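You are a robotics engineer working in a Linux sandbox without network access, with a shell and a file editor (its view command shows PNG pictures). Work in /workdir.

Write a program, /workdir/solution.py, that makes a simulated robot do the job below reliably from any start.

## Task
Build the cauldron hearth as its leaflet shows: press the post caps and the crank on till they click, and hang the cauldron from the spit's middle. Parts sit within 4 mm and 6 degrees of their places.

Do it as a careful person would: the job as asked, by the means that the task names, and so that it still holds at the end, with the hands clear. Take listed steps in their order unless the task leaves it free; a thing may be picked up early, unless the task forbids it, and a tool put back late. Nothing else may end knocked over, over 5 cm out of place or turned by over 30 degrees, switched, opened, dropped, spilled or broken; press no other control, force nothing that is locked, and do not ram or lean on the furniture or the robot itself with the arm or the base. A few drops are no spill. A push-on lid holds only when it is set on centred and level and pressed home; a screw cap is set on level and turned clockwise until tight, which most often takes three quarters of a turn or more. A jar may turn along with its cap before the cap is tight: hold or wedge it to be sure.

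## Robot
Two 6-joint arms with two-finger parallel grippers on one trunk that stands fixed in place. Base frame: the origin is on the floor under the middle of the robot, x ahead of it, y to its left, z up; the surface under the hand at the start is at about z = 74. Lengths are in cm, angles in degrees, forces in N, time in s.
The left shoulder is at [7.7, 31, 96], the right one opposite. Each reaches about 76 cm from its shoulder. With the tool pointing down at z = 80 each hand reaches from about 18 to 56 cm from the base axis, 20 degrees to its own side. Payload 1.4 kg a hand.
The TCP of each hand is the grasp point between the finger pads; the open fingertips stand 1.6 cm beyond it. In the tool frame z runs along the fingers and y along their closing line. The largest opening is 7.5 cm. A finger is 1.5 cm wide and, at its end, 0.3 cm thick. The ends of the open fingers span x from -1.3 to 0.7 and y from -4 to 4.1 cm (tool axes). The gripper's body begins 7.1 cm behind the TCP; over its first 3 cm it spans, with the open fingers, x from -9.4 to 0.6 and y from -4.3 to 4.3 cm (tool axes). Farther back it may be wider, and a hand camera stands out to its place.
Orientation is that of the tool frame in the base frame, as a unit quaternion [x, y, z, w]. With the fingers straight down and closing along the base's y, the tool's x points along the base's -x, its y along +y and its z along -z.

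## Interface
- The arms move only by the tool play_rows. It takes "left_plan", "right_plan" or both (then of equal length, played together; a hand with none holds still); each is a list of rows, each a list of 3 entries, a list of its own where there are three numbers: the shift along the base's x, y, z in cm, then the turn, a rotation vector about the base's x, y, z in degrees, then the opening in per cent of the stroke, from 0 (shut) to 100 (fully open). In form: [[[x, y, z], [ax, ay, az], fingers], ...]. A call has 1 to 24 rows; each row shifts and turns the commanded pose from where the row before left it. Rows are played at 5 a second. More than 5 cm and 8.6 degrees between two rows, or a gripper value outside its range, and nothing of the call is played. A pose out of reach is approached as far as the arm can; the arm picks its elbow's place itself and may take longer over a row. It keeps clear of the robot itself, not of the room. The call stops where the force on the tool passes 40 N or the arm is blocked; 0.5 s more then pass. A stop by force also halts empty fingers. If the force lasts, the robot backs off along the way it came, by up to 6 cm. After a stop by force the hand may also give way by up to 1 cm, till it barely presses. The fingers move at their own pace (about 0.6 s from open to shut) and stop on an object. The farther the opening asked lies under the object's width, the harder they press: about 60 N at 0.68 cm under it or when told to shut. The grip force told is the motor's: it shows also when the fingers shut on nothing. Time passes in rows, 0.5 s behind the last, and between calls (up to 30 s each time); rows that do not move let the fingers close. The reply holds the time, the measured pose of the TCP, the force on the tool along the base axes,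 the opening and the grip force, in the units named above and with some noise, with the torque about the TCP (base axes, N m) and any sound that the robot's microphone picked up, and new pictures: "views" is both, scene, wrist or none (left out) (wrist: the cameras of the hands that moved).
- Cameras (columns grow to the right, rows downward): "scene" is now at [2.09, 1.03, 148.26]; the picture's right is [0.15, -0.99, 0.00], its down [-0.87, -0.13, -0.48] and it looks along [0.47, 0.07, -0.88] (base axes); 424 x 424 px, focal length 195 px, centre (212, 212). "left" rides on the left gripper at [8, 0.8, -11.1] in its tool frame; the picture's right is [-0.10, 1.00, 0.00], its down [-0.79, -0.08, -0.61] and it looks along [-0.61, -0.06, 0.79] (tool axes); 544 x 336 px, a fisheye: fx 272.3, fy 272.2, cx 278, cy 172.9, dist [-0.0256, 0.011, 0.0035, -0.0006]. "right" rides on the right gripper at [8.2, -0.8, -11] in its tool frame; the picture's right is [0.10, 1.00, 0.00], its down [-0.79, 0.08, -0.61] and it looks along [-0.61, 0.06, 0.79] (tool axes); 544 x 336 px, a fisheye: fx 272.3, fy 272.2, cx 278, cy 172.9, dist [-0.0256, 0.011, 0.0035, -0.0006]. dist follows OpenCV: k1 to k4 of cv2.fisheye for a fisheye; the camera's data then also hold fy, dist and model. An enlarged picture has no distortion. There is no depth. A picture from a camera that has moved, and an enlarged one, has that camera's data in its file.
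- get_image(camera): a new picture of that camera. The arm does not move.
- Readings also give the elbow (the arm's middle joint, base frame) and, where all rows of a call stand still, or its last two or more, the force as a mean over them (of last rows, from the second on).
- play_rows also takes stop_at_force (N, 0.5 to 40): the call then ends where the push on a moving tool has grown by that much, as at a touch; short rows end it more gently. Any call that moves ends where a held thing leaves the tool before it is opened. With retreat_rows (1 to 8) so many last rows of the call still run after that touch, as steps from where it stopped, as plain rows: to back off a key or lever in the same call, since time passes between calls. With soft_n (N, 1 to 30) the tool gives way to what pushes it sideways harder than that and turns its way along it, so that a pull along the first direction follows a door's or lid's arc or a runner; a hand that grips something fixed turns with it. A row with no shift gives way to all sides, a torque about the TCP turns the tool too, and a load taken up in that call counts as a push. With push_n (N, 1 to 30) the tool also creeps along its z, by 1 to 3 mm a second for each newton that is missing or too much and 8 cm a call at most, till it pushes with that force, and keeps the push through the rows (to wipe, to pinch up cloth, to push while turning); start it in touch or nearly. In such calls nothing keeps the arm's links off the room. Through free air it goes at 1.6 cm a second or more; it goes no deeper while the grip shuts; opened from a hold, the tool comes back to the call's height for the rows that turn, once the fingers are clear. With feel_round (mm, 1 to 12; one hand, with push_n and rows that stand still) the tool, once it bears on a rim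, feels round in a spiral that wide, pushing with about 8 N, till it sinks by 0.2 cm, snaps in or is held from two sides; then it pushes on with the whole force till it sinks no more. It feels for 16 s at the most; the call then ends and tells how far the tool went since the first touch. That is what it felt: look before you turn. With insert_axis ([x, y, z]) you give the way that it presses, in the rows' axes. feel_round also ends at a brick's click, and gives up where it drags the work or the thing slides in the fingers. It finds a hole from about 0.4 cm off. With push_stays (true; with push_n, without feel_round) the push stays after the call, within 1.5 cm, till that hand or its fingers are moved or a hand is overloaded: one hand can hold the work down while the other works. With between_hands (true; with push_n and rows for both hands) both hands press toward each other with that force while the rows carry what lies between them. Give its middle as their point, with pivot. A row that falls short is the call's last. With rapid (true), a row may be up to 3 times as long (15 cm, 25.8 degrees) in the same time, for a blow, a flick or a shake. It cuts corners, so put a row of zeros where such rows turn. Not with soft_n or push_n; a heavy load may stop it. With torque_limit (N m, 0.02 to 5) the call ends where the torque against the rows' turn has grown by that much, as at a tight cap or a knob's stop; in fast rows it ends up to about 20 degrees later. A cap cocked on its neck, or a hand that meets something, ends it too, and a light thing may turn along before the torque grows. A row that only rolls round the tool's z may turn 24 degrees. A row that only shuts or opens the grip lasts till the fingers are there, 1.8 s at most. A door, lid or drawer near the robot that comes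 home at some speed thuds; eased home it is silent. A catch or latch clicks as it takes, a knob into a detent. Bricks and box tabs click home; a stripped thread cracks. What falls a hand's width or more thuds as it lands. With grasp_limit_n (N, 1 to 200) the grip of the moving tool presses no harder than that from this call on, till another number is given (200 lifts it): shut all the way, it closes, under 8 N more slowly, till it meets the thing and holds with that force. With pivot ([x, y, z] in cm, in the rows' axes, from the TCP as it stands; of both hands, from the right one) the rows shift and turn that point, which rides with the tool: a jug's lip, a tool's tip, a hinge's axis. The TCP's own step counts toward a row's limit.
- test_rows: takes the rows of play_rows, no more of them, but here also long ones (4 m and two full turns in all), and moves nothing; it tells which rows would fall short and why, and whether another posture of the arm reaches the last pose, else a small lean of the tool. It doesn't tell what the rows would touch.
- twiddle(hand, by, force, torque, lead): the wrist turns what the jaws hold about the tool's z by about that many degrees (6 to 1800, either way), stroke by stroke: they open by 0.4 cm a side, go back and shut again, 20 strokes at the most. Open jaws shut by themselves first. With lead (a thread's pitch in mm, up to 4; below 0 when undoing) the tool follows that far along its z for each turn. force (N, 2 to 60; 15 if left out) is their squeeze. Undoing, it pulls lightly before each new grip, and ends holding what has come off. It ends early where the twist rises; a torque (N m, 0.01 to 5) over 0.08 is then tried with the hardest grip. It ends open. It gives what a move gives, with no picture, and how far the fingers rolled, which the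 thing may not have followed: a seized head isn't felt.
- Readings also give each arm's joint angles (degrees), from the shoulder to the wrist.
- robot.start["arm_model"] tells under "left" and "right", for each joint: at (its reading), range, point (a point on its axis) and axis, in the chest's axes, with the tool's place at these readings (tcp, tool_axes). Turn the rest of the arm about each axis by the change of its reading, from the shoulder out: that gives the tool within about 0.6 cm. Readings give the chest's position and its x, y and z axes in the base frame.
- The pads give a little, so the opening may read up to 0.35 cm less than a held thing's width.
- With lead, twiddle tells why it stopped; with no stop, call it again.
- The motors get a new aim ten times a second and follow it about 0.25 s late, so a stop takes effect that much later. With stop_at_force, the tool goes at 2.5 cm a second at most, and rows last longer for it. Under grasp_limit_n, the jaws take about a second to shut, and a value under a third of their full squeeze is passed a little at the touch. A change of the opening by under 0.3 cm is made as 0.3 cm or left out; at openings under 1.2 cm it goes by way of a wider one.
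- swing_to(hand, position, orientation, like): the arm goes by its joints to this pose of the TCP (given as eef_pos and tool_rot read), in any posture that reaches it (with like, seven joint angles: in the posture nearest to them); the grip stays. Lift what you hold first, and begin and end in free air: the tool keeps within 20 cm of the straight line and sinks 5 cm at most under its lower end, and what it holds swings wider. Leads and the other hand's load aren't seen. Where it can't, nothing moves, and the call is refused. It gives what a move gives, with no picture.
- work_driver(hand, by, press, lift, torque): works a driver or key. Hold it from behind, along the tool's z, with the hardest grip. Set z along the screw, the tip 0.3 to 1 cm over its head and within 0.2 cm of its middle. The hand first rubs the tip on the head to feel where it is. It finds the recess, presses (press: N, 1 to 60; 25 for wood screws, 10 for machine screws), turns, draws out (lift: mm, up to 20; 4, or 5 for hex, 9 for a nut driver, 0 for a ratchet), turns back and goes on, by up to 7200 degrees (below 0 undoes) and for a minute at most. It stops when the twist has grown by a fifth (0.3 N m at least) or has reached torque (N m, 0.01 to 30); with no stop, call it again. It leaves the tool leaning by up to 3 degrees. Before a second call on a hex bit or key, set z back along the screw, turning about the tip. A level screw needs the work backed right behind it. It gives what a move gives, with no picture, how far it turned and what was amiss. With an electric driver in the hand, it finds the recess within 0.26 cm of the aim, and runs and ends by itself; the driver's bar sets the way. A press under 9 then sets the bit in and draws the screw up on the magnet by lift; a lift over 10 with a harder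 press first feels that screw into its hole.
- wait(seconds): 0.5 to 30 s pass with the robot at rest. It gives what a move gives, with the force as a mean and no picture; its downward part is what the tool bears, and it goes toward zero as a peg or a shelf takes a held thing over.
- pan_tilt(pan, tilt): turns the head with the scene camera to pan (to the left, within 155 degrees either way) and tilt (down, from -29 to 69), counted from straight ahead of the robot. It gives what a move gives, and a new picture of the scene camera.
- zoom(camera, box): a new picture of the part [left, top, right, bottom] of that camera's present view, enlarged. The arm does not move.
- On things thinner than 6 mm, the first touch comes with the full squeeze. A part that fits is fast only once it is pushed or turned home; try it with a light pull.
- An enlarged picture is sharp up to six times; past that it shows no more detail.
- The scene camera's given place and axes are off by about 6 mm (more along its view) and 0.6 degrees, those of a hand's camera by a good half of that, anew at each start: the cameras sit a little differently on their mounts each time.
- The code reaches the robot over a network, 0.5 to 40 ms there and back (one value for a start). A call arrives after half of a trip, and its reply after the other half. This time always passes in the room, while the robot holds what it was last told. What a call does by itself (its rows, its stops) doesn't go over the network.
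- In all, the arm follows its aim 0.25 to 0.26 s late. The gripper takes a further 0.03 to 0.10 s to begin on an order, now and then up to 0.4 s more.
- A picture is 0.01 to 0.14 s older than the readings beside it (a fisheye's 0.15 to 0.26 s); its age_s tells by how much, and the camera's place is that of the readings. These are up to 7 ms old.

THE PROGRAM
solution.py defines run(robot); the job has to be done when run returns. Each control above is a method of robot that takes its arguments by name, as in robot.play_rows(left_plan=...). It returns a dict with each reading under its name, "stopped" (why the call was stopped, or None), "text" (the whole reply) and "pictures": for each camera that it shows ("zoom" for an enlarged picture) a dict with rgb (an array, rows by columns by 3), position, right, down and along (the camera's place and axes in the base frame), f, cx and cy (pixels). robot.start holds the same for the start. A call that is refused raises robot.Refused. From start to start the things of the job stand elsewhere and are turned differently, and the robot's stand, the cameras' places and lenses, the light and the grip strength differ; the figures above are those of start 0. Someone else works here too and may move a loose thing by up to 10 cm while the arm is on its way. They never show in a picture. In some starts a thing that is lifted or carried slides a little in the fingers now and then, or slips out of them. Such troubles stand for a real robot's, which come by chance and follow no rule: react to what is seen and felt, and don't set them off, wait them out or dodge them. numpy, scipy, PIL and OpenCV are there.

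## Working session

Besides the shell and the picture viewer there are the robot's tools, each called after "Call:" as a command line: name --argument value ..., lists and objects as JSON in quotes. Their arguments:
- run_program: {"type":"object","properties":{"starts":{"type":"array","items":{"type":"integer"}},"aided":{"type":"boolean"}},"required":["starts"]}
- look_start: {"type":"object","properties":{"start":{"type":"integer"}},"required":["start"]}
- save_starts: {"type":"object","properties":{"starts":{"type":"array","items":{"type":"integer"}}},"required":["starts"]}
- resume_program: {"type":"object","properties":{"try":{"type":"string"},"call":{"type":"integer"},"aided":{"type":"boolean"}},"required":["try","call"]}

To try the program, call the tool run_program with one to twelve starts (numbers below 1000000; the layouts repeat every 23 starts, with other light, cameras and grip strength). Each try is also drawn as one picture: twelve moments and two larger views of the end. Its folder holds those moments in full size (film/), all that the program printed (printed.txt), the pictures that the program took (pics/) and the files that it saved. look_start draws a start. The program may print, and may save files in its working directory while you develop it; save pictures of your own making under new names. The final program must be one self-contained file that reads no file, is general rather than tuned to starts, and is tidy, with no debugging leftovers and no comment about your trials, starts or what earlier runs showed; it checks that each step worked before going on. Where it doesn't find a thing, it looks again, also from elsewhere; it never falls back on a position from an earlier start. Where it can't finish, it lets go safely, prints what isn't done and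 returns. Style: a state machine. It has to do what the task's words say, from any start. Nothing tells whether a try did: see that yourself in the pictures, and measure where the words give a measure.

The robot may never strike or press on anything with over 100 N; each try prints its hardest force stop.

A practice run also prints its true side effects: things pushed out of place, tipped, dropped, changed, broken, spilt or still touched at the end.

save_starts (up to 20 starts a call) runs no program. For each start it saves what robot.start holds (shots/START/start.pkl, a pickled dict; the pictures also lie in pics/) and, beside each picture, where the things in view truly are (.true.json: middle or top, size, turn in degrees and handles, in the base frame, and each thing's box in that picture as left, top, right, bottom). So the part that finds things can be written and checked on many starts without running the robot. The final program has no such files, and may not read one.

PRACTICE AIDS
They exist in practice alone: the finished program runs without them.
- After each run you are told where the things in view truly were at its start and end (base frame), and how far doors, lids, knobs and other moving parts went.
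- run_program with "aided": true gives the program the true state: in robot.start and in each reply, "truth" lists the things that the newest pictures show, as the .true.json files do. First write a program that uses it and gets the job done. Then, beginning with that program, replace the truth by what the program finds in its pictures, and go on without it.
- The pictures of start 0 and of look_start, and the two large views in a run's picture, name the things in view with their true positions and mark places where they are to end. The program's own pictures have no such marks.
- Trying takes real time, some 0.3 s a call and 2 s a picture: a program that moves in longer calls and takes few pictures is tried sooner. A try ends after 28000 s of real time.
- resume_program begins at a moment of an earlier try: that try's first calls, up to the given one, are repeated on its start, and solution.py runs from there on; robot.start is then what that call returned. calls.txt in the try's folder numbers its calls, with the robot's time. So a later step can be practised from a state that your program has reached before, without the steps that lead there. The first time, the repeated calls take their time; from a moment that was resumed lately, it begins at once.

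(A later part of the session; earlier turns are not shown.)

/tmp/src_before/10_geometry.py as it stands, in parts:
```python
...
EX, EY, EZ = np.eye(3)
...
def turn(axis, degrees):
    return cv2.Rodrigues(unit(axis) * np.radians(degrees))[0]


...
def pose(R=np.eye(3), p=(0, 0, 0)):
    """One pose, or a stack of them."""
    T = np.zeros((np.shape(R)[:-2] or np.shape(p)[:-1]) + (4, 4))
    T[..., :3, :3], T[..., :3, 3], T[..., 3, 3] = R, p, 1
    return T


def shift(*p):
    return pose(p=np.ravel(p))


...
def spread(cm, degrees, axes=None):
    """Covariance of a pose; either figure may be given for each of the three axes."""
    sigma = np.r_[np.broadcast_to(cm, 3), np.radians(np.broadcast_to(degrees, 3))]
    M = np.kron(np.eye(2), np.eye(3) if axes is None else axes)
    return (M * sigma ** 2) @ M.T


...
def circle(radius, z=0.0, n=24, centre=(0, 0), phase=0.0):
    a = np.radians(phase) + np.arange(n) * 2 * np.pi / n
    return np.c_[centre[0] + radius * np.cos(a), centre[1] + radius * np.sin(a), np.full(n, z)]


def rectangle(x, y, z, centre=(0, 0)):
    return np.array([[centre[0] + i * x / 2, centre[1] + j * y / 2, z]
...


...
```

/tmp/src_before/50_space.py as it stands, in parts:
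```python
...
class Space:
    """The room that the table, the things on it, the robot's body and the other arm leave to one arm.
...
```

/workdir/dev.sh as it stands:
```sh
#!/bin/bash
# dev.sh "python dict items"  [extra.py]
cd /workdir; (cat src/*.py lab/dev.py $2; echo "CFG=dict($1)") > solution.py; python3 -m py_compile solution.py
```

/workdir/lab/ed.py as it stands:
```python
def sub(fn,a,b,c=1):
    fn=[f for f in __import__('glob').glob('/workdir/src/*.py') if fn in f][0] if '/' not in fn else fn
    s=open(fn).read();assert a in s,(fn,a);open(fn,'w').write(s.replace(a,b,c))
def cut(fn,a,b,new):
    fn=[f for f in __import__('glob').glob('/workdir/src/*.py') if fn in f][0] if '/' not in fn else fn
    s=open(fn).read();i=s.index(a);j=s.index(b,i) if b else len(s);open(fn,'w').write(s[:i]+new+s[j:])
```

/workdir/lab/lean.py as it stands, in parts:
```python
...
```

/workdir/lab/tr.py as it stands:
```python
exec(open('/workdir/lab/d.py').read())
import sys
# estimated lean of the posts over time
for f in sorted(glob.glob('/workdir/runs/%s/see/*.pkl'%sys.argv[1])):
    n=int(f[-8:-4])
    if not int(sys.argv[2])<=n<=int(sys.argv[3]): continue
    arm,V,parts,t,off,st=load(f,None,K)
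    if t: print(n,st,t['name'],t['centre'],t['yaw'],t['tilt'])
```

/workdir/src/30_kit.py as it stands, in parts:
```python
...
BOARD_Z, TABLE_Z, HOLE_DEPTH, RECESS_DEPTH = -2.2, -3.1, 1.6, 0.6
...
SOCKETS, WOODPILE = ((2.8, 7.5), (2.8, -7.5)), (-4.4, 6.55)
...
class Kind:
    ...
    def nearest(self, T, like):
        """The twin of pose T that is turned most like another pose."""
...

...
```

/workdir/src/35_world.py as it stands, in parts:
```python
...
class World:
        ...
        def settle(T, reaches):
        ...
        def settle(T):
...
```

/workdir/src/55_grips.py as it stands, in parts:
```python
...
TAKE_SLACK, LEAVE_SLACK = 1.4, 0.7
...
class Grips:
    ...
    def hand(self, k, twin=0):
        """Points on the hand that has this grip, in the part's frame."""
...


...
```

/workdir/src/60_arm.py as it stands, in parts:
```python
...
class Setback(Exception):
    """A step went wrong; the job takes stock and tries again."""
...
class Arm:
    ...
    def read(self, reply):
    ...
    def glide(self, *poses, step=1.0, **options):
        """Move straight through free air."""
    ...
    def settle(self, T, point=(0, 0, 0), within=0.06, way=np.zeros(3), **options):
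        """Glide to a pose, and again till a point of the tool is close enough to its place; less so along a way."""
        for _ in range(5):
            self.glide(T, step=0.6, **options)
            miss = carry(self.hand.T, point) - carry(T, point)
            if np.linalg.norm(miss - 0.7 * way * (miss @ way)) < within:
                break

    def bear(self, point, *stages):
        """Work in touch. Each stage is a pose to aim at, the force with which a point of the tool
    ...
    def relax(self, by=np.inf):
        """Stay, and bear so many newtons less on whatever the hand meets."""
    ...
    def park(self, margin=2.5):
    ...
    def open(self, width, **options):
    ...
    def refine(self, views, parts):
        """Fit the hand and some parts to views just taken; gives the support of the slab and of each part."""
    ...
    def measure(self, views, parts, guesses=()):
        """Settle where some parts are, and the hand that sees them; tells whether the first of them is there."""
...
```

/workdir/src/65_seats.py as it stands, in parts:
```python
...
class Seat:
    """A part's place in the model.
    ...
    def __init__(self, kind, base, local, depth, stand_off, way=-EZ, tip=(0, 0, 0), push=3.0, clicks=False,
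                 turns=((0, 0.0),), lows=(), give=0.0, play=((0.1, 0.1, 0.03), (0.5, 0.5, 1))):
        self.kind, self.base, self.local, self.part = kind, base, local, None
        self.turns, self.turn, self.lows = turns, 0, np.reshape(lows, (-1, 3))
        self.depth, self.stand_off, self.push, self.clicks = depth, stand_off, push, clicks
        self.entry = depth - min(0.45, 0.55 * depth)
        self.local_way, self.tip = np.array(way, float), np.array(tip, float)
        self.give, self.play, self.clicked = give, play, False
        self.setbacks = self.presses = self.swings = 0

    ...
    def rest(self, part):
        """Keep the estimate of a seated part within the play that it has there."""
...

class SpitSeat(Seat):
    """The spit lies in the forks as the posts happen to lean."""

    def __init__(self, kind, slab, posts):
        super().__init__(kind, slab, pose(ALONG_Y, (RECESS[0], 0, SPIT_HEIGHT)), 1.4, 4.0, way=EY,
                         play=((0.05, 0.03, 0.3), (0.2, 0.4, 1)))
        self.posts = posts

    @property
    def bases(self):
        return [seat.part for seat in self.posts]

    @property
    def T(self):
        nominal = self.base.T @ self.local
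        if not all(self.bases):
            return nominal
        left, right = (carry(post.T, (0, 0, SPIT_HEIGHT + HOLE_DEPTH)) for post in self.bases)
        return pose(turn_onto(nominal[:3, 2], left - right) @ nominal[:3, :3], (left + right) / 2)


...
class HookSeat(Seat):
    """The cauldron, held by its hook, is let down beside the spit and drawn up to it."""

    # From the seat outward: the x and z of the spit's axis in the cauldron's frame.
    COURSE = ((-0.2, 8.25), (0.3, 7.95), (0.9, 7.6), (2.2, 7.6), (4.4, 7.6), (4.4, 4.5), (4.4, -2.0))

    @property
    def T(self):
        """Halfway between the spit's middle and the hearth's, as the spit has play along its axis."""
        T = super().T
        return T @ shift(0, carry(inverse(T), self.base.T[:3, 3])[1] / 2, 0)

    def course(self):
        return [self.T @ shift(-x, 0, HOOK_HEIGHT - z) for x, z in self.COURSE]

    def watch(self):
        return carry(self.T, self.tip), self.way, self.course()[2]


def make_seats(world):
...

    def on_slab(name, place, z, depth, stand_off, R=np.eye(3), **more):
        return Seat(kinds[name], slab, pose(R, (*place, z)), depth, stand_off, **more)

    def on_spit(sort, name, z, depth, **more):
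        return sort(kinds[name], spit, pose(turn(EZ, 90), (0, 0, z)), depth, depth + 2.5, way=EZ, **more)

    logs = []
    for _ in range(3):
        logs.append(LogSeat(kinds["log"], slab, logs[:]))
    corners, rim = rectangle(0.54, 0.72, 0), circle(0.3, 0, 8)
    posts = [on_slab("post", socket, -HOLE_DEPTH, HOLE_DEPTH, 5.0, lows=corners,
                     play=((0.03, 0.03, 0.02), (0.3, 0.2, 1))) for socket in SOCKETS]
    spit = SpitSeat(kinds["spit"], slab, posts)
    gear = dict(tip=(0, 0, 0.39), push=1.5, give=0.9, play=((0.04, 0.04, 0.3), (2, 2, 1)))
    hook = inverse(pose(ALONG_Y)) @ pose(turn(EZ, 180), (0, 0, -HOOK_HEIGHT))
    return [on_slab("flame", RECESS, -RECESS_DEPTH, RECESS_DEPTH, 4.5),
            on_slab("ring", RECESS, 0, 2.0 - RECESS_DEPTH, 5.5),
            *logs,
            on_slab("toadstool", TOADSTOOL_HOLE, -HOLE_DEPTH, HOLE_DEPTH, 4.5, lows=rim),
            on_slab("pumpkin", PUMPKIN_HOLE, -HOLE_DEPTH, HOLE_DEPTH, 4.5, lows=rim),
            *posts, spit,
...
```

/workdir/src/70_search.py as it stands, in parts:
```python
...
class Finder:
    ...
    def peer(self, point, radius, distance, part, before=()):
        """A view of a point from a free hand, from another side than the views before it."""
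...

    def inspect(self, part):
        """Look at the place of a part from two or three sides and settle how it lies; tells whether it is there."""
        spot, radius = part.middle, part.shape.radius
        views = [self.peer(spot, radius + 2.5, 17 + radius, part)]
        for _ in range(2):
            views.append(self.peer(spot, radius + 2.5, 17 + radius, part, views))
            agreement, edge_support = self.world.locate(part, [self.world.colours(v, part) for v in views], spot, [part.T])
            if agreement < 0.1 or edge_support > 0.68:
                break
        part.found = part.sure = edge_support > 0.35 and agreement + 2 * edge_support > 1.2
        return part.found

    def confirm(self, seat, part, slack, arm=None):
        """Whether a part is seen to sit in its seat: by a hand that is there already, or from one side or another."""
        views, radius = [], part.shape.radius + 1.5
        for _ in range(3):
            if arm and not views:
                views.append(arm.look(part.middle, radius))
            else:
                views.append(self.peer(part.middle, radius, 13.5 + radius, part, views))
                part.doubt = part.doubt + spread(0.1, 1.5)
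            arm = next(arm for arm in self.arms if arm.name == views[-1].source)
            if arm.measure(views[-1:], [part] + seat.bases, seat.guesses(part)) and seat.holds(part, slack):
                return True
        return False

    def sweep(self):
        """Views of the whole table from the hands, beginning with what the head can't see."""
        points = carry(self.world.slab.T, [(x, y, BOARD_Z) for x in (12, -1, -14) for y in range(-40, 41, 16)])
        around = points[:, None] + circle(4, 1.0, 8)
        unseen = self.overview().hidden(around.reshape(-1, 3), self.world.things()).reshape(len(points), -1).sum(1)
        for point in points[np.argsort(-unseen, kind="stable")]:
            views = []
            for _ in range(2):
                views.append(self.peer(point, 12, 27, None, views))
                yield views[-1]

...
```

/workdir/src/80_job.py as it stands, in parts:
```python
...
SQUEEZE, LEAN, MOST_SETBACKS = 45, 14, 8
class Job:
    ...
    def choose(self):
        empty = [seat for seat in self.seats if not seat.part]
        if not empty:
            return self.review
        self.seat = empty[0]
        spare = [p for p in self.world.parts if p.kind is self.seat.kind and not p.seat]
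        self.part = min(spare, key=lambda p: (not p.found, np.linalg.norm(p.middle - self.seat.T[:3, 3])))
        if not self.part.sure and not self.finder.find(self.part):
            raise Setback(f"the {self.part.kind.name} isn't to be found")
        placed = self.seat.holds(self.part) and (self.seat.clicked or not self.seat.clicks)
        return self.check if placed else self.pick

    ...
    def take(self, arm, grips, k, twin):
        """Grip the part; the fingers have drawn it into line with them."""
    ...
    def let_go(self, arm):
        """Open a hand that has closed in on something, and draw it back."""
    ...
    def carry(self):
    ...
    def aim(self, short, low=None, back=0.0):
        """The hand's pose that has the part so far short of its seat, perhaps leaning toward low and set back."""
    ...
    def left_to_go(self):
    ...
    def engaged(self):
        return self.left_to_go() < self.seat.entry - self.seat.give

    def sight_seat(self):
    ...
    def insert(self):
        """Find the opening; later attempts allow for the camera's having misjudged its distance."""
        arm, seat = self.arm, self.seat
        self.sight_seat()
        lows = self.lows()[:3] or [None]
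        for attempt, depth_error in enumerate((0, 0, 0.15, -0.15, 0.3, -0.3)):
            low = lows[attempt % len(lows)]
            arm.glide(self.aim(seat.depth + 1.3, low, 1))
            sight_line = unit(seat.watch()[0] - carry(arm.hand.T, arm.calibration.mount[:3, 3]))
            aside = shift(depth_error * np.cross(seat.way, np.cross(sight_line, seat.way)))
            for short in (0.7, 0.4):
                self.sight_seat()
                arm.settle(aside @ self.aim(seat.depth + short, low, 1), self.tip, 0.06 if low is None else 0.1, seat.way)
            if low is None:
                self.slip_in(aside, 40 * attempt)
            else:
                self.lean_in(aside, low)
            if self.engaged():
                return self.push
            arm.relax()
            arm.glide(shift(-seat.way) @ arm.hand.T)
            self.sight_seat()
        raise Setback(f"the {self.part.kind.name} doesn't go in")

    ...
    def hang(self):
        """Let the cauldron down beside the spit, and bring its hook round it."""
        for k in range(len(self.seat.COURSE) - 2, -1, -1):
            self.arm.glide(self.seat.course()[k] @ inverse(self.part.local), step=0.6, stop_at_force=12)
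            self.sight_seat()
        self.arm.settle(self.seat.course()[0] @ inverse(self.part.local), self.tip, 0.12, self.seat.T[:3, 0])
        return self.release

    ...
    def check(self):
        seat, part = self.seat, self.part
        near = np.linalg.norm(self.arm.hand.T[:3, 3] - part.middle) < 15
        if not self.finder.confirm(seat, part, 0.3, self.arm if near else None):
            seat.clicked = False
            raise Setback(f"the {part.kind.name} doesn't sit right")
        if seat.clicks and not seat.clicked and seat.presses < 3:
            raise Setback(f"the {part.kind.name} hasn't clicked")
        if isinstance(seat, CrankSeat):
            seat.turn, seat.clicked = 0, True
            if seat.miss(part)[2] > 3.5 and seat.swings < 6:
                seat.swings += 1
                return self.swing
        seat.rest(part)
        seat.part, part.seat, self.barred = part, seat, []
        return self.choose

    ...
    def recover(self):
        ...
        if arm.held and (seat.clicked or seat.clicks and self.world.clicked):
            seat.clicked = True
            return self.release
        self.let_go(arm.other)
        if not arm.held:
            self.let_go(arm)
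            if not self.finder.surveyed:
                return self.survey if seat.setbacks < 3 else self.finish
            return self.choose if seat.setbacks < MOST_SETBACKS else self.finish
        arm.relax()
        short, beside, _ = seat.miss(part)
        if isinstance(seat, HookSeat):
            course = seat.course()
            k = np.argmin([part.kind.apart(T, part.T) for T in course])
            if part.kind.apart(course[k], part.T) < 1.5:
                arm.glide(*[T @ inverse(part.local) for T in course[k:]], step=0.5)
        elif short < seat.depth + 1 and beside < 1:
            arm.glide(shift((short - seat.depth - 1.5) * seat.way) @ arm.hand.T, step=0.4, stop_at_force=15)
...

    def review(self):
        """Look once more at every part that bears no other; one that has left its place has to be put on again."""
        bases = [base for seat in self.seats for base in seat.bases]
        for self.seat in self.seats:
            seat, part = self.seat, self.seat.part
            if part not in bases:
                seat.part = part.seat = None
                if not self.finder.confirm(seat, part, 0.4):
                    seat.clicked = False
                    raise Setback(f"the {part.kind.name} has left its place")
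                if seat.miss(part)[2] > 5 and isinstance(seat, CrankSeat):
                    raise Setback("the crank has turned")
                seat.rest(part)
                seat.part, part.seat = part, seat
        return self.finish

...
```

```bash
cd /workdir; cat > /tmp/e.py <<'EOF'
exec(open('/workdir/lab/ed.py').read())
sub('65_seats','''class SpitSeat(Seat):''','''class PostSeat(Seat):
    """A post that is jolted may jam in its socket at a slant, in degrees toward the leaflet."""

    def __init__(self, kind, slab, socket):
        super().__init__(kind, slab, shift(*socket, -HOLE_DEPTH), HOLE_DEPTH, 5.0, lows=rectangle(0.54, 0.72, 0),
                         play=((0.03, 0.03, 0.02), (0.3, 0.2, 1)))
        self.slant = 0.0

    @property
    def T(self):
        return super().T @ pose(turn(EY, self.slant))


class SpitSeat(Seat):''')
sub('65_seats','''    corners, rim = rectangle(0.54, 0.72, 0), circle(0.3, 0, 8)
    posts = [on_slab("post", socket, -HOLE_DEPTH, HOLE_DEPTH, 5.0, lows=corners,
                     play=((0.03, 0.03, 0.02), (0.3, 0.2, 1))) for socket in SOCKETS]
''','''    rim = circle(0.3, 0, 8)
    posts = [PostSeat(kinds["post"], slab, socket) for socket in SOCKETS]
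''')
sub('65_seats','''    def on_slab(name, place, z, depth, stand_off, R=np.eye(3), **more):
        return Seat(kinds[name], slab, pose(R, (*place, z)), depth, stand_off, **more)''','''    def on_slab(name, place, z, depth, stand_off, **more):
        return Seat(kinds[name], slab, shift(*place, z), depth, stand_off, **more)''')
sub('65_seats','COURSE = ((-0.2, 8.25), (0.3, 7.95)','COURSE = ((0.0, 8.25), (0.3, 7.95)')
sub('65_seats','self.setbacks = self.presses = self.swings = 0','self.setbacks = self.presses = self.adjustments = 0')
sub('80_job','''seat.swings < 6:
                seat.swings += 1''','''seat.adjustments < 6:
                seat.adjustments += 1''')
sub('80_job','self.tip, 0.12, self.seat.T[:3, 0])','self.tip, 0.1, self.seat.way)')
sub('60_arm','''        for _ in range(5):
            self.glide(T, step=0.6, **options)
            miss = carry(self.hand.T, point) - carry(T, point)
            if np.linalg.norm(miss - 0.7 * way * (miss @ way)) < within:
''','''        for allowance in (1, 1, 1, 1.3, 1.6, 2, 2.4, 2.8):
            self.glide(T, step=0.6, **options)
            miss = carry(self.hand.T, point) - carry(T, point)
            if np.linalg.norm(miss - 0.7 * way * (miss @ way)) < within * allowance:
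''')
sub('80_job','''        return self.left_to_go() < self.seat.entry - self.seat.give
''','''        short, beside, _ = self.seat.miss(self.part)
        return short < self.seat.entry - self.seat.give and beside < 0.42
''')
sub('80_job','''            self.sight_seat()
        if isinstance(seat, LogSeat):''','''            self.sight_seat()
            if seat.miss(self.part)[1] > 0.42:
                raise Setback(f"the {self.part.kind.name} has gone past its opening")
        if isinstance(seat, LogSeat):''')
sub('70_search','''    def sweep(self):''','''    def gauge(self, seat):
        """Measure the slant of a post in its socket."""
        post = seat.part
        arm, view = self.peer(post.middle, 9, 22, post)
        post.doubt = spread(0.03, (0.5, 2, 1))
        if arm.refine([view], [post])[1] > 0.6:
            slant = np.degrees(post.local[0, 2])
            seat.slant = np.clip(slant, -2.2, 2.2) * (abs(slant) > 1)

    def sweep(self):''')
sub('70_search','''arm, view = self.peer(post.middle, 9, 22, post)''','''view = self.peer(post.middle, 9, 22, post)''')
sub('70_search','''        if arm.refine([view], [post])[1]''','''        if self.seer(view).refine([view], [post])[1]''')
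sub('70_search','''            arm = next(arm for arm in self.arms if arm.name == views[-1].source)
            if arm.measure(''','''            if self.seer(views[-1]).measure(''')
sub('70_search','''    def inspect(self, part):''','''    def seer(self, view):
        return next(arm for arm in self.arms if arm.name == view.source)

    def inspect(self, part):''')
sub('80_job','''        if not empty:
            return self.review
''','''        if not empty:
            return self.plumb
''')
sub('80_job','''            return self.choose if seat.setbacks < MOST_SETBACKS else self.finish
        arm.relax()''','''            self.gauge_posts()
            return self.choose if seat.setbacks < MOST_SETBACKS else self.finish
        arm.relax()''')
sub('80_job','''    def review(self):''','''    def gauge_posts(self):
        """See how the posts stand, and with them all that they bear."""
        for seat in self.seats:
            if seat.part and isinstance(seat, PostSeat):
                with suppress(Setback):
                    self.finder.gauge(seat)
            if seat.part:
                seat.rest(seat.part)

    def plumb(self):
        self.gauge_posts()
        for self.seat in self.seats:
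            if isinstance(self.seat.base, PostSeat) and self.seat.base.slant and self.seat.adjustments < 3:
                return self.straighten
        return self.review

    def straighten(self):
        """Draw a post upright by its cap."""
        seat, cap, grips = self.seat, self.seat.part, self.seat.kind.grips
        self.part, seat.clicked = cap, True
        seat.adjustments += 1
        costs = np.array([grips.costs(Space(arm, [cap], alone=True), [cap.T], TAKE_SLACK) for arm in self.arms])
        costs += (grips.drawbacks + 20 * (np.abs(grips.poses[:, 0, 0, 1]) < 0.9))[:, None]
        if np.isfinite(costs.min()):
            i, k, twin = np.unravel_index(costs.argmin(), costs.shape)
            self.arms[i].other.park()
            self.take(self.arms[i], grips, k, twin)
            seat.base.slant, seat.base.part.T = 0.0, cap.parent.T
        return self.plumb

    def review(self):''')
sub('80_job','''            seat.base.slant, seat.base.part.T = 0.0, cap.parent.T
''','''            post, seat.base.slant = seat.base.part, 0.0
            post.T = post.kind.nearest(seat.base.T, post.T)
            self.arm.settle(self.aim(0), within=0.1, stop_at_force=10)
            self.let_go(self.arm)
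''')
EOF
python3 /tmp/e.py; cat src/55_grips.py; grep -n "def nearest" -A8 src/30_kit.py
```

```text
# ---------------------------------------------------------------- choosing grips

# How much wider than a part the fingers stand to take it and to let it go.
TAKE_SLACK, LEAVE_SLACK = 1.4, 0.7
PASSING_COST, SET_DOWN_COST = 10.0, 22.0


class Grips:
    """Ways to hold a part: for each the tool's pose in the part's frame, once for every twin of the part."""

    def __init__(self, kind, poses, widths, drawbacks):
        self.kind, self.widths, self.drawbacks = kind, widths, drawbacks
        self.poses = pose(kind.twins) @ poses[:, None]
        self.tree = cKDTree(kind.shape.dots)
        self.stand_offs = np.full(len(poses), 3.0)
        near = np.arange(len(poses))
        while len(near):
            T = poses[near] @ pose(p=np.outer(self.stand_offs[near], -EZ))
            near = near[np.minimum(self.room(T, widths[near] + TAKE_SLACK), self.room(T, widths[near] / 2)) < 1.2]
            self.stand_offs[near] += 1.5

    def room(self, T, opening):
        return clearance(self.tree, hand_centres(T, opening), BALLS[:, 3], 1.3)

    def workable(self):
        """Those in which the hand meets the part with its pads only, and can be drawn off it."""
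        keep = np.flatnonzero(self.stand_offs < 11)
        for back in (0, 0.7, 1.5, 3, 5):
            keep = keep[self.room(self.poses[keep, 0] @ shift(0, 0, -back), self.widths[keep] + 0.5) > 0.15]
        return Grips(self.kind, self.poses[keep, 0], self.widths[keep], self.drawbacks[keep])

    @cached_property
    def lay_costs(self):
        """What speaks against each grip for laying the part down: the hand has to come from above and clear the ground."""
        ups, poses = self.kind.ups.T, self.poses[:, 0]
        height = (hand_centres(poses, self.widths + LEAVE_SLACK) @ ups - BALLS[:, 3:4]).min(1) - (self.kind.shape.points @ ups).min(0)
        steep = -poses[:, :3, 2] @ ups
        return np.where((height > 0.06) & (steep > 0.7), 5 * (1 - steep), np.inf).min(1)

    def costs(self, space, course, slack, watch=None):
        """What speaks against each grip on a part that rests at the first pose of a course and is carried along it.

        watch is a point that the camera should see well, the way that the part goes there, and the part's pose."""
        count = self.poses.shape[1]
        poses = self.poses.reshape(-1, 4, 4)
        widths, stand_offs = np.repeat(self.widths, count), np.repeat(self.stand_offs, count)
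        stages = [(course[0], 0, slack, 0.05), (course[0], 1, slack, 0.7), (course[0], 0.5, slack, 0.2),
                  (course[0], 0.2, slack, 0.1)] + [(T, 0, 0, 0.05) for T in course]
        cost, live = np.zeros(len(poses)), np.arange(len(poses))
        for T, back, extra, need in stages:
            hands = T @ poses[live] @ pose(p=np.outer(back * stand_offs[live], -EZ))
            cost[live] = np.maximum(cost[live], space.cost(hands, widths[live] + extra, need))
            live = live[np.isfinite(cost[live])]
        if watch is not None and len(live):
            point, way, T = watch
            cameras = T @ poses[live] @ space.arm.calibration.mount
            x, y, z = carry(inverse(cameras), point).T
            slant = np.degrees(np.arccos(unit(point - cameras[:, :3, 3]) @ way))
            cost[live] += np.minimum(((slant - 52) / 20) ** 2, 4) + np.linalg.norm([x, y, z], axis=0) / 8
            cost[live] += 6 * ((np.abs(y) > 0.52 * z) | (np.abs(x) > z))
            cost[live] += 3 * space.screened(cameras[:, :3, 3], point, 3.0)
        return cost.reshape(-1, count)

    def hand(self, k, twin=0):
        """Points on the hand that has this grip, in the part's frame."""
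        return ball_dots(hand_centres(self.poses[k, twin][None], self.widths[k] + LEAVE_SLACK)[0], BALLS[:, 3])


def sample(costs, n):
    """Up to n of the choices with a finite cost: all of the cheapest, ever fewer of the dearer ones."""
    order = np.argsort(costs)[:np.isfinite(costs).sum()]
    return order[np.unique(np.geomspace(1, len(order), n).astype(int)) - 1] if len(order) else order


class Handover:
    """The best way to pass a part from one hand to the other in the air; its cost is infinite if there is none.

    Each side comes as an arm, its grips, and what each of them costs before or after the passing."""

    def __init__(self, giver, gives, give_costs, taker, takes, take_costs):
        self.cost, self.giver, self.taker, self.takes = np.inf, giver, taker, takes
        self.give = self.offer = self.take = None
        rng, pairs = giver.world.rng, []
        best_gives, best_takes = sample(give_costs, 60), sample(take_costs, 60)
        if not len(best_gives) or not len(best_takes):
            return
        twins = np.arange(0, takes.poses.shape[1], 1 + takes.kind.round)
        b, twin = (m.ravel() for m in np.meshgrid(best_takes, twins))
        for a in best_gives:
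            tree, room = cKDTree(gives.hand(a)), np.full(len(b), 1.2)
            away = gives.poses[a, 0, :3, 2]
            for back, gone, slack in ((0, 0, TAKE_SLACK), (0, 0, 0), (1.5, 0, TAKE_SLACK), (4, 0, TAKE_SLACK),
                                      (0, 1.5, 0), (0, 4, 0)):
                live = room > 0.3
                T = shift(gone * away) @ takes.poses[b[live], twin[live]] @ shift(0, 0, -back)
                centres = hand_centres(T, takes.widths[b[live]] + slack)
                room[live] = np.minimum(room[live], clearance(tree, centres, BALLS[:, 3], 1.2))
            cost = give_costs[a] + take_costs[b] + 10 * np.exp(-np.abs(room) / 0.4)
            pairs += [(cost[i], a, b[i], twin[i]) for i in np.flatnonzero(room > 0.3)]
        spaces = [Space(arm, alone=True) for arm in (giver, taker)]
        offers = pose(np.array([aim(giver.side * rng.uniform(-130, 30), rng.uniform(-10, 100), rng.uniform(-70, 70))
                                for _ in range(2500)]), rng.uniform((28, -12, 88), (44, 12, 106), (2500, 3)))
        offer_costs = spaces[0].cost(offers, STROKE, 3.0) + spaces[0].cost(offers @ shift(0, 0, -6), STROKE, 2.0)
        offers, offer_costs = offers[np.isfinite(offer_costs)], offer_costs[np.isfinite(offer_costs)]
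        for cost, a, k, twin in sorted(pairs)[:400]:
            if cost + 1 > self.cost:
                break
            parts = offers @ inverse(gives.poses[a, 0])
            grasps = parts @ takes.poses[k, twin]
            ease = offer_costs + 4 * np.exp(-leeway(taker.chain.inverse(grasps)) / 7)
            ease += 2 * (1 - parts[:, 2, 2]) * takes.kind.stands
            for i in np.argsort(ease)[:4]:
                if ease[i] < 8 and cost + ease[i] < self.cost:
                    ease[i] += self.crowding(spaces[1], offers[i], grasps[i], parts[i], takes.stand_offs[k])
                    if cost + ease[i] < self.cost:
                        self.cost, self.give, self.offer, self.take = cost + ease[i], a, offers[i], (k, twin)

    def crowding(self, space, offer, grasp, part, stand_off):
        """What speaks against the taker's pose, given the table and the giver's arm."""
        shape = self.takes.kind.shape
        hands = np.array([grasp, grasp @ shift(0, 0, -stand_off - 1)])
        cost = space.cost(hands, STROKE, 2.5, carry(inverse(grasp) @ part, shape.dots[::20])).max()
        if np.isinf(cost):
            return cost
        (ours, sizes), (theirs, _) = (arm_balls(arm.chain, arm.calibration.posture(T[None]))
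                                      for arm, T in ((self.taker, grasp), (self.giver, offer)))
        for links, other_links, T in ((ours, theirs, offer), (theirs, ours, grasp)):
            tree = cKDTree(ball_dots(np.r_[other_links[0], hand_centres(T[None], STROKE)[0]], np.r_[sizes, BALLS[:, 3]]))
            cost += np.inf if clearance(tree, links, sizes, 3.0)[0] < 2.5 else 0
        return cost


167:    def nearest(self, T, like):
168-        """The twin of pose T that is turned most like another pose."""
169-        R = T[:3, :3] @ self.twins
170-        R = R[(R * like[:3, :3]).sum((1, 2)).argmax()]
171-        return pose(turn_onto(like[:3, 2], R[:, 2]) @ like[:3, :3] if self.round else R, T[:3, 3])
172-
173-    def apart(self, A, B):
174-        """How far (cm) two poses differ, once twins are allowed for."""
175-        marks = self.shape.centre + self.shape.radius / 2 * np.vstack([np.eye(3), -np.eye(3)])
```

```bash
cd /workdir; ls runs/034_start92/ck | tail -3; ./dev.sh "v=2,resume='/workdir/runs/034_start92/ck/0847_choose.pkl'"; sed -n '845,849p' runs/034_start92/calls.txt; rm -rf runs/02[0-9]_*/pics runs/02[0-9]_*/see runs/01[4-9]_*/pics; du -sh runs
```

```text
0818_carry.pkl
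0820_hang.pkl
0847_choose.pkl
845 1447.2 s play_rows
846 1449.3 s play_rows
847 1449.3 s zoom
848 1452.6 s play_rows
849 1452.6 s zoom
38G	runs
```

Call:
resume_program --try "034_start92" --call 847 --aided true

```text
start 92: the program ran to its end; ended at 1562 s after 49 calls; force stops 0; side effects: none; picture: runs/035_start92/film.png
truly, at the start (base frame, cm): flame light middle [38.9, 18.5, 76.8], turned 100.0 degrees; fire ring middle [55.4, 43.7, 74.7], turned 94.0 degrees; forked post middle [56.1, 32.0, 83.0], turned -90.0 degrees; forked post middle [56.1, 26.2, 83.0], turned 0.0 degrees; spit bar middle [44.8, -28.0, 76.5], turned -90.0 degrees; big spit gear middle [55.3, -21.9, 77.4], turned 180.0 degrees; little spit gear middle [55.3, -16.4, 76.6], turned 180.0 degrees; hook cauldron middle [49.8, 20.9, 79.9], turned -131.0 degrees; fire log middle [34.5, 11.5, 75.6], turned 177.0 degrees; fire log middle [34.5, 2.0, 75.6], turned 177.0 degrees; fire log middle [34.5, -7.5, 75.6], turned 177.0 degrees; little pumpkin middle [34.0, -21.5, 77.2], turned -6.0 degrees; little toadstool middle [61.8, -28.7, 75.4], turned -86.0 degrees; post cap middle [32.5, 34.4, 76.0], turned -19.0 degrees; post cap middle [61.1, 27.2, 75.8], turned 142.0 degrees; spit crank middle [47.2, -19.0, 75.7], turned 0.0 degrees
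truly, at the end (base frame, cm): flame light middle [51.1, 2.0, 78.4], turned 142.0 degrees; fire ring middle [51.2, 1.9, 77.8], turned 45.0 degrees; forked post middle [51.1, -5.5, 83.6], turned -89.0 degrees; forked post middle [51.1, 9.5, 83.6], turned -91.0 degrees; spit bar middle [51.1, 1.7, 90.1], turned 0.0 degrees; big spit gear middle [51.1, -7.0, 90.0], turned 0.0 degrees; little spit gear middle [51.1, -7.9, 90.0], turned 0.0 degrees; hook cauldron middle [51.1, 2.0, 85.9], turned -91.0 degrees; fire log middle [44.6, 8.5, 77.8], turned 115.0 degrees; fire log middle [43.1, 8.5, 77.8], turned 0.0 degrees; fire log middle [43.9, 8.6, 78.9], turned 178.0 degrees; little pumpkin middle [43.8, -7.0, 77.8], turned 67.0 degrees; little toadstool middle [43.4, -1.0, 78.0], turned -113.0 degrees; post cap middle [51.1, -5.5, 91.9], turned -89.0 degrees; post cap middle [51.1, 9.5, 91.9], turned 90.0 degrees; spit crank middle [51.1, -10.4, 88.7], turned 3.0 degrees
847 - choose 0s
849 see post [0.91 0.84] h 0.04 p 0.01 1.9 e [-0.01 0.03 0.01] tilt 1.9/2 ray -0.1%
851 see post [0.92 0.96] h 0.05 p 0.02 0.8 e [0.08 0.01 0.02] tilt 0.1/0 ray -0.0%
851 - plumb 6s
854 see cap [0. 0.9] h 0.03 p 0.09 0.5 e [0.04 0.08 0.02] tilt 1.9/2 ray -0.4%
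856 see cap [0. 0.9] h 0.11 p 0.08 0.4 e [-0.04 0.04 0.02] tilt 2.2/2 ray -0.3%
865 - straighten 13s
867 see post [0.92 0.91] h 0.03 p 0.02 0.2 e [-0.05 0.04 0. ] tilt 0.1/0 ray -0.1%
869 see post [0.95 0.97] h 0.06 p 0.02 0.2 e [0.09 0.04 0.02] tilt 0.1/0 ray -0.1%
869 - plumb 5s
871 see flame [0.88 0.96] h 0.09 p 0.11 0.3 e [0.01 0.04 0.04] tilt 0.1/0 ray -0.2%
873 see ring [0.9 0.7] h 0.06 p 0.08 0.2 e [-0.01 0.03 0.01] tilt 0.1/0 ray -0.1%
875 see log [0.88 0.67 0.94 0.97] h 0.11 p 0.11 0.4 e [-0.1 -0. 0.09] tilt 90.4/90 ray -0.6%
877 see toadstool [0.87 0.92] h 0.20 p 0.13 1.0 e [0.11 -0.1 -0.03] tilt 0.7/0 ray 0.5%
880 see pumpkin [0.9 0.93] h 0.19 p 0.12 0.3 e [0.15 -0.05 0.1] tilt 1.4/0 ray -0.4%
883 see cap [0.99 0.91 1. ] h 0.11 p 0.11 0.3 e [0.01 -0.02 -0.01] tilt 0.8/0 ray 0.1%
887 see cap [0.86 0.91 0.99] h 0.02 p 0.02 0.4 e [0.13 0.06 0.02] tilt 1.8/0 ray 0.3%
889 see big gear [0.92 0.87 1. ] h 0.15 p 0.19 0.2 e [0.12 -0.03 0.1] tilt 90.1/90 ray -0.3%
891 see little gear [0. 0.88 0.96] h 0.01 p 0.02 0.1 e [0.13 -0.17 0.07] tilt 90.0/90 ray 0.1%
893 see crank [0.92 0.88 0. ] h 0.13 p 0.14 0.1 e [0.2 0.04 -0.04] tilt 89.8/90 ray 0.9%
895 see cauldron [0.94 0.83 0.82] h 0.08 p 0.11 0.3 e [0.04 0.1 -0.05] tilt 0.3/0 ray 0.4%
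895 - review 39s
896 the hearth is built
896 - finish 1s
896 end 658s
```

```bash
cd /workdir; ./dev.sh "v=0"; rm -rf runs/03[0-1]_*/pics runs/03[0-1]_*/see
```

```text
(no output)
```

Call:
run_program --starts '[98,99,100,101,102,103]' --aided true

```text
start 98: the program ran to its end; ended at 1506 s after 832 calls; force stops 0; side effects: none; picture: runs/036_start98/film.png
truly, at the start (base frame, cm): flame light middle [23.8, 17.1, 76.4], turned -25.0 degrees; fire ring middle [42.8, 47.0, 74.7], turned -177.0 degrees; forked post middle [51.1, 32.0, 83.0], turned -90.0 degrees; forked post middle [51.1, 26.2, 83.0], turned 0.0 degrees; spit bar middle [39.8, -28.0, 76.5], turned -90.0 degrees; big spit gear middle [50.3, -21.9, 77.4], turned 180.0 degrees; little spit gear middle [50.3, -16.4, 76.6], turned 180.0 degrees; hook cauldron middle [52.2, 19.8, 79.9], turned 9.0 degrees; fire log middle [29.5, 11.5, 75.6], turned 176.0 degrees; fire log middle [29.5, 2.0, 75.6], turned 176.0 degrees; fire log middle [29.5, -7.5, 75.6], turned 176.0 degrees; little pumpkin middle [26.0, -21.1, 77.2], turned 43.0 degrees; little toadstool middle [24.4, -14.0, 76.5], turned -71.0 degrees; post cap middle [23.5, 34.2, 75.1], turned 106.0 degrees; post cap middle [25.8, 5.4, 76.0], turned 105.0 degrees; spit crank middle [42.2, -19.0, 75.7], turned 0.0 degrees
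truly, at the end (base frame, cm): flame light middle [46.1, 2.0, 78.4], turned 169.0 degrees; fire ring middle [46.2, 1.9, 77.8], turned 60.0 degrees; forked post middle [46.0, -5.5, 83.6], turned -90.0 degrees; forked post middle [46.0, 9.5, 83.6], turned -90.0 degrees; spit bar middle [46.1, 1.7, 90.1], turned 0.0 degrees; big spit gear middle [46.1, -7.0, 90.0], turned -180.0 degrees; little spit gear middle [46.1, -7.9, 90.0], turned -180.0 degrees; hook cauldron middle [46.1, 2.1, 85.9], turned -89.0 degrees; fire log middle [38.1, 8.4, 77.8], turned 0.0 degrees; fire log middle [39.6, 8.5, 77.8], turned 0.0 degrees; fire log middle [38.9, 8.5, 78.9], turned 147.0 degrees; little pumpkin middle [38.8, -7.0, 77.8], turned -8.0 degrees; little toadstool middle [38.4, -0.9, 78.0], turned -28.0 degrees; post cap middle [46.0, -5.5, 91.9], turned 91.0 degrees; post cap middle [46.0, 9.5, 91.9], turned 89.0 degrees; spit crank middle [46.1, -10.3, 88.7], turned 176.0 degrees
91 setback: the flame isn't where it was
498 setback: stopped in row 5 (left hand): the force on the tool changed by as much as was asked; the commanded pose now lies on the row's line, as far along as the tool got
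524 setback: the cap can't be put on as it is held
746 setback: the cauldron can't be put on as it is held
832 the hearth is built

start 99: the program ran to its end; ended at 1303 s after 756 calls; force stops 0; side effects: none; picture: runs/036_start99/film.png
truly, at the start (base frame, cm): flame light middle [35.6, 22.6, 76.8], turned -166.0 degrees; fire ring middle [37.7, 45.0, 74.7], turned 137.0 degrees; forked post middle [51.1, 32.0, 83.0], turned -90.0 degrees; forked post middle [51.1, 26.2, 83.0], turned 0.0 degrees; spit bar middle [39.8, -28.0, 76.5], turned -90.0 degrees; big spit gear middle [50.3, -21.9, 77.4], turned 180.0 degrees; little spit gear middle [50.3, -16.4, 76.6], turned 180.0 degrees; hook cauldron middle [50.3, 20.0, 79.9], turned -70.0 degrees; fire log middle [29.5, 11.5, 75.6], turned 178.0 degrees; fire log middle [29.5, 2.0, 75.6], turned 178.0 degrees; fire log middle [29.5, -7.5, 75.6], turned 178.0 degrees; little pumpkin middle [24.5, -4.6, 76.3], turned 178.0 degrees; little toadstool middle [34.5, -16.6, 77.4], turned -143.0 degrees; post cap middle [30.6, 21.6, 76.0], turned -85.0 degrees; spit crank middle [42.2, -19.0, 75.7], turned 0.0 degrees; hearth slab middle [43.3, 2.0, 77.2], turned -90.0 degrees
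truly, at the end (base frame, cm): flame light middle [46.1, 2.0, 78.4], turned 108.0 degrees; fire ring middle [46.1, 2.1, 77.8], turned 15.0 degrees; forked post middle [46.1, -5.5, 83.6], turned -90.0 degrees; forked post middle [46.1, 9.5, 83.6], turned -90.0 degrees; spit bar middle [46.1, 1.7, 90.1], turned 0.0 degrees; big spit gear middle [46.2, -7.2, 90.0], turned -180.0 degrees; little spit gear middle [46.2, -8.0, 90.0], turned -180.0 degrees; hook cauldron middle [46.1, 2.1, 85.9], turned -90.0 degrees; fire log middle [39.7, 8.5, 77.8], turned 114.0 degrees; fire log middle [38.1, 8.5, 77.8], turned 0.0 degrees; fire log middle [38.9, 8.5, 78.9], turned 178.0 degrees; little pumpkin middle [38.9, -7.0, 77.8], turned 97.0 degrees; little toadstool middle [38.5, -1.0, 78.0], turned 167.0 degrees; post cap middle [46.1, -5.5, 91.9], turned -91.0 degrees; post cap middle [46.1, 9.5, 91.9], turned -91.0 degrees; spit crank middle [46.2, -10.4, 88.7], turned 1.0 degrees
756 the hearth is built

start 100: the program ran to its end; ended at 2645 s after 1289 calls; force stops 0; side effects: none; picture: runs/036_start100/film.png
truly, at the start (base frame, cm): flame light middle [25.6, 20.8, 76.8], turned 81.0 degrees; fire ring middle [38.8, 28.7, 75.6], turned 14.0 degrees; forked post middle [51.1, 27.0, 83.0], turned -90.0 degrees; forked post middle [51.1, 21.2, 83.0], turned 0.0 degrees; spit bar middle [39.8, -33.0, 76.5], turned -90.0 degrees; big spit gear middle [50.3, -26.9, 77.4], turned -180.0 degrees; little spit gear middle [50.3, -21.4, 76.6], turned 180.0 degrees; hook cauldron middle [50.3, 15.0, 79.9], turned -70.0 degrees; fire log middle [29.5, 6.5, 75.6], turned 179.0 degrees; fire log middle [29.5, -3.0, 75.6], turned 179.0 degrees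; fire log middle [29.5, -12.5, 75.6], turned 179.0 degrees; little pumpkin middle [21.3, -22.0, 75.9], turned 48.0 degrees; little toadstool middle [29.0, -28.9, 77.4], turned -4.0 degrees; post cap middle [35.9, 36.0, 75.1], turned -84.0 degrees; post cap middle [33.5, 12.8, 76.0], turned 24.0 degrees; spit crank middle [42.2, -24.0, 75.7], turned 0.0 degrees
truly, at the end (base frame, cm): flame light middle [46.0, -3.0, 78.4], turned 152.0 degrees; fire ring middle [46.0, -2.9, 77.8], turned 45.0 degrees; forked post middle [51.1, 27.0, 83.0], turned -90.0 degrees; forked post middle [51.1, 21.2, 83.0], turned 2.0 degrees; spit bar middle [39.8, -33.0, 76.5], turned -90.0 degrees; big spit gear middle [50.3, -26.9, 77.4], turned 180.0 degrees; little spit gear middle [50.3, -21.4, 76.6], turned 180.0 degrees; hook cauldron middle [50.2, 1.4, 79.3], turned -180.0 degrees; fire log middle [39.6, 3.4, 77.8], turned 171.0 degrees; fire log middle [38.3, 3.5, 77.8], turned 7.0 degrees; fire log middle [38.9, 3.5, 78.9], turned -88.0 degrees; little pumpkin middle [21.3, -22.0, 75.9], turned 48.0 degrees; little toadstool middle [38.5, -6.0, 78.0], turned 107.0 degrees; post cap middle [35.9, 36.0, 75.1], turned -84.0 degrees; post cap middle [33.5, 12.8, 76.0], turned 24.0 degrees; spit crank middle [42.2, -24.0, 75.7], turned 0.0 degrees
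539 setback: the pumpkin isn't to be found
650 setback: the pumpkin isn't to be found
758 setback: the pumpkin isn't to be found
862 setback: the pumpkin isn't to be found
965 setback: the pumpkin isn't to be found
1072 setback: the pumpkin isn't to be found
1185 setback: the pumpkin isn't to be found
1288 setback: the pumpkin isn't to be found
1289 not done: pumpkin, post, post, spit, cap, cap, big gear, little gear, crank, cauldron

start 101: the program ran to its end; ended at 1415 s after 817 calls; force stops 0; side effects: none; picture: runs/036_start101/film.png
truly, at the start (base frame, cm): flame light middle [47.2, 33.2, 76.8], turned 78.0 degrees; fire ring middle [62.2, 45.6, 74.7], turned 112.0 degrees; forked post middle [56.1, 37.0, 83.0], turned -90.0 degrees; forked post middle [56.1, 31.2, 83.0], turned 0.0 degrees; spit bar middle [44.8, -23.0, 76.5], turned -90.0 degrees; big spit gear middle [55.3, -16.9, 77.4], turned 180.0 degrees; little spit gear middle [55.3, -11.4, 76.6], turned 180.0 degrees; hook cauldron middle [48.7, 24.6, 79.9], turned 124.0 degrees; fire log middle [34.5, 16.5, 75.6], turned 177.0 degrees; fire log middle [34.5, 7.0, 75.6], turned 177.0 degrees; fire log middle [34.5, -2.5, 75.6], turned 177.0 degrees; little pumpkin middle [31.9, -10.5, 77.2], turned -113.0 degrees; little toadstool middle [32.6, -16.4, 77.4], turned 162.0 degrees; post cap middle [30.9, 36.9, 76.0], turned 126.0 degrees; post cap middle [38.6, 22.7, 76.0], turned 89.0 degrees; spit crank middle [47.2, -14.0, 75.7], turned 0.0 degrees
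truly, at the end (base frame, cm): flame light middle [51.0, 7.0, 78.4], turned 52.0 degrees; fire ring middle [51.0, 7.0, 77.8], turned 61.0 degrees; forked post middle [51.1, -0.4, 83.6], turned -90.0 degrees; forked post middle [51.1, 14.5, 83.6], turned -90.0 degrees; spit bar middle [51.1, 6.7, 90.1], turned 0.0 degrees; big spit gear middle [51.1, -2.0, 90.0], turned 180.0 degrees; little spit gear middle [51.1, -2.9, 90.0], turned 180.0 degrees; hook cauldron middle [51.1, 7.2, 85.9], turned -90.0 degrees; fire log middle [44.6, 13.5, 77.8], turned 113.0 degrees; fire log middle [43.1, 13.6, 77.8], turned 0.0 degrees; fire log middle [43.9, 13.4, 78.9], turned 177.0 degrees; little pumpkin middle [43.9, -2.0, 77.8], turned -114.0 degrees; little toadstool middle [43.5, 4.0, 78.0], turned -121.0 degrees; post cap middle [51.1, -0.4, 91.9], turned 89.0 degrees; post cap middle [51.1, 14.5, 91.9], turned 89.0 degrees; spit crank middle [51.1, -5.3, 88.7], turned 174.0 degrees
736 setback: the cauldron can't be put on as it is held
817 the hearth is built

start 102: the program ran to its end; ended at 2705 s after 1675 calls; force stops 0; side effects: none; picture: runs/036_start102/film.png
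truly, at the start (base frame, cm): flame light middle [42.2, 20.7, 76.8], turned -131.0 degrees; fire ring middle [39.5, 32.3, 75.2], turned -85.0 degrees; forked post middle [51.1, 27.0, 83.0], turned -90.0 degrees; forked post middle [51.1, 21.2, 83.0], turned 0.0 degrees; spit bar middle [39.8, -33.0, 76.5], turned -90.0 degrees; big spit gear middle [50.3, -26.9, 77.4], turned 180.0 degrees; little spit gear middle [50.3, -21.4, 76.6], turned 180.0 degrees; hook cauldron middle [50.3, 15.0, 79.9], turned -70.0 degrees; fire log middle [29.5, 6.5, 75.6], turned 178.0 degrees; fire log middle [29.5, -3.0, 75.6], turned 177.0 degrees; fire log middle [29.5, -12.5, 75.6], turned 177.0 degrees; little pumpkin middle [33.0, -25.9, 77.2], turned 114.0 degrees; little toadstool middle [54.1, -32.1, 77.4], turned 161.0 degrees; post cap middle [31.0, 40.1, 75.1], turned 113.0 degrees; post cap middle [56.0, 7.2, 75.8], turned -107.0 degrees; spit crank middle [42.2, -24.0, 75.7], turned 0.0 degrees
truly, at the end (base frame, cm): flame light middle [46.1, -3.1, 78.4], turned -91.0 degrees; fire ring middle [46.1, -3.2, 77.8], turned 165.0 degrees; forked post middle [46.0, -10.8, 83.6], turned -90.0 degrees; forked post middle [46.0, -1.0, 85.1], turned -92.0 degrees; spit bar middle [45.9, -10.0, 90.3], turned 3.0 degrees; big spit gear middle [44.5, -29.9, 76.3], turned 179.0 degrees; little spit gear middle [41.6, -23.9, 75.3], turned 119.0 degrees; hook cauldron middle [50.3, 15.0, 79.9], turned -70.0 degrees; fire log middle [39.6, 3.4, 77.8], turned 169.0 degrees; fire log middle [38.1, 3.5, 77.8], turned 0.0 degrees; fire log middle [38.9, 3.6, 78.9], turned 145.0 degrees; little pumpkin middle [38.8, -12.0, 77.8], turned 97.0 degrees; little toadstool middle [38.5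, -6.0, 78.0], turned 165.0 degrees; post cap middle [61.0, 14.1, 75.4], turned 90.0 degrees; post cap middle [46.0, -2.6, 93.3], turned -92.0 degrees; spit crank middle [37.8, -26.8, 75.7], turned -177.0 degrees
522 setback: the toadstool doesn't go in
695 setback: the toadstool doesn't go in
1054 setback: the cap can't be put on as it is held
1474 setback: the crank doesn't sit right
1512 setback: the spit isn't where it was
1522 setback: the spit isn't where it was
1563 setback: the crank is slipping from the fingers
1608 setback: the spit isn't where it was
1618 setback: the spit isn't where it was
1652 setback: the spit isn't where it was
1662 setback: the spit isn't where it was
1675 not done: crank, cauldron

start 103: the program ran to its end; ended at 1614 s after 851 calls; force stops 0; side effects: none; picture: runs/036_start103/film.png
truly, at the start (base frame, cm): flame light middle [33.3, 22.0, 76.8], turned -86.0 degrees; fire ring middle [52.9, 36.2, 74.7], turned -129.0 degrees; forked post middle [56.1, 27.0, 83.0], turned -90.0 degrees; forked post middle [56.1, 21.2, 83.0], turned 0.0 degrees; spit bar middle [44.8, -33.0, 76.5], turned -90.0 degrees; big spit gear middle [55.3, -26.9, 77.4], turned 180.0 degrees; little spit gear middle [55.3, -21.4, 76.6], turned 180.0 degrees; hook cauldron middle [55.3, 15.0, 79.9], turned -70.0 degrees; fire log middle [34.5, 6.5, 75.6], turned 177.0 degrees; fire log middle [34.5, -3.0, 75.6], turned 177.0 degrees; fire log middle [34.5, -12.5, 75.6], turned 177.0 degrees; little pumpkin middle [40.3, -20.9, 77.2], turned 127.0 degrees; little toadstool middle [27.8, -30.4, 75.0], turned 158.0 degrees; post cap middle [38.4, 14.6, 76.0], turned 7.0 degrees; spit crank middle [47.2, -24.0, 75.7],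 turned 0.0 degrees; cauldron hearth board middle [45.3, -3.0, 75.4], turned -90.0 degrees
truly, at the end (base frame, cm): flame light middle [51.1, -3.0, 78.4], turned -43.0 degrees; fire ring middle [51.3, -3.0, 77.8], turned -105.0 degrees; forked post middle [51.1, -10.5, 83.6], turned -90.0 degrees; forked post middle [51.1, 4.5, 83.6], turned -90.0 degrees; spit bar middle [51.1, -3.4, 90.1], turned 0.0 degrees; big spit gear middle [51.1, -12.1, 90.0], turned 0.0 degrees; little spit gear middle [51.1, -12.9, 90.0], turned 0.0 degrees; hook cauldron middle [55.3, 15.0, 79.9], turned -70.0 degrees; fire log middle [44.7, 3.4, 77.8], turned 113.0 degrees; fire log middle [43.2, 3.5, 77.8], turned 0.0 degrees; fire log middle [43.9, 3.6, 78.9], turned 178.0 degrees; little pumpkin middle [43.9, -12.0, 77.8], turned -173.0 degrees; little toadstool middle [43.5, -6.0, 78.0], turned -137.0 degrees; post cap middle [51.1, -10.5, 91.9], turned -88.0 degrees; post cap middle [51.1, 4.4, 91.9], turned 89.0 degrees; spit crank middle [57.3, -16.8, 75.7], turned 81.0 degrees
590 setback: a pose is out of reach
737 setback: the crank doesn't sit right
750 setback: the crank isn't where it was
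774 setback: no grip suits the crank
786 setback: no grip suits the crank
799 setback: no grip suits the crank
813 setback: no grip suits the crank
827 setback: no grip suits the crank
841 setback: no grip suits the crank
851 not done: crank, cauldron
```

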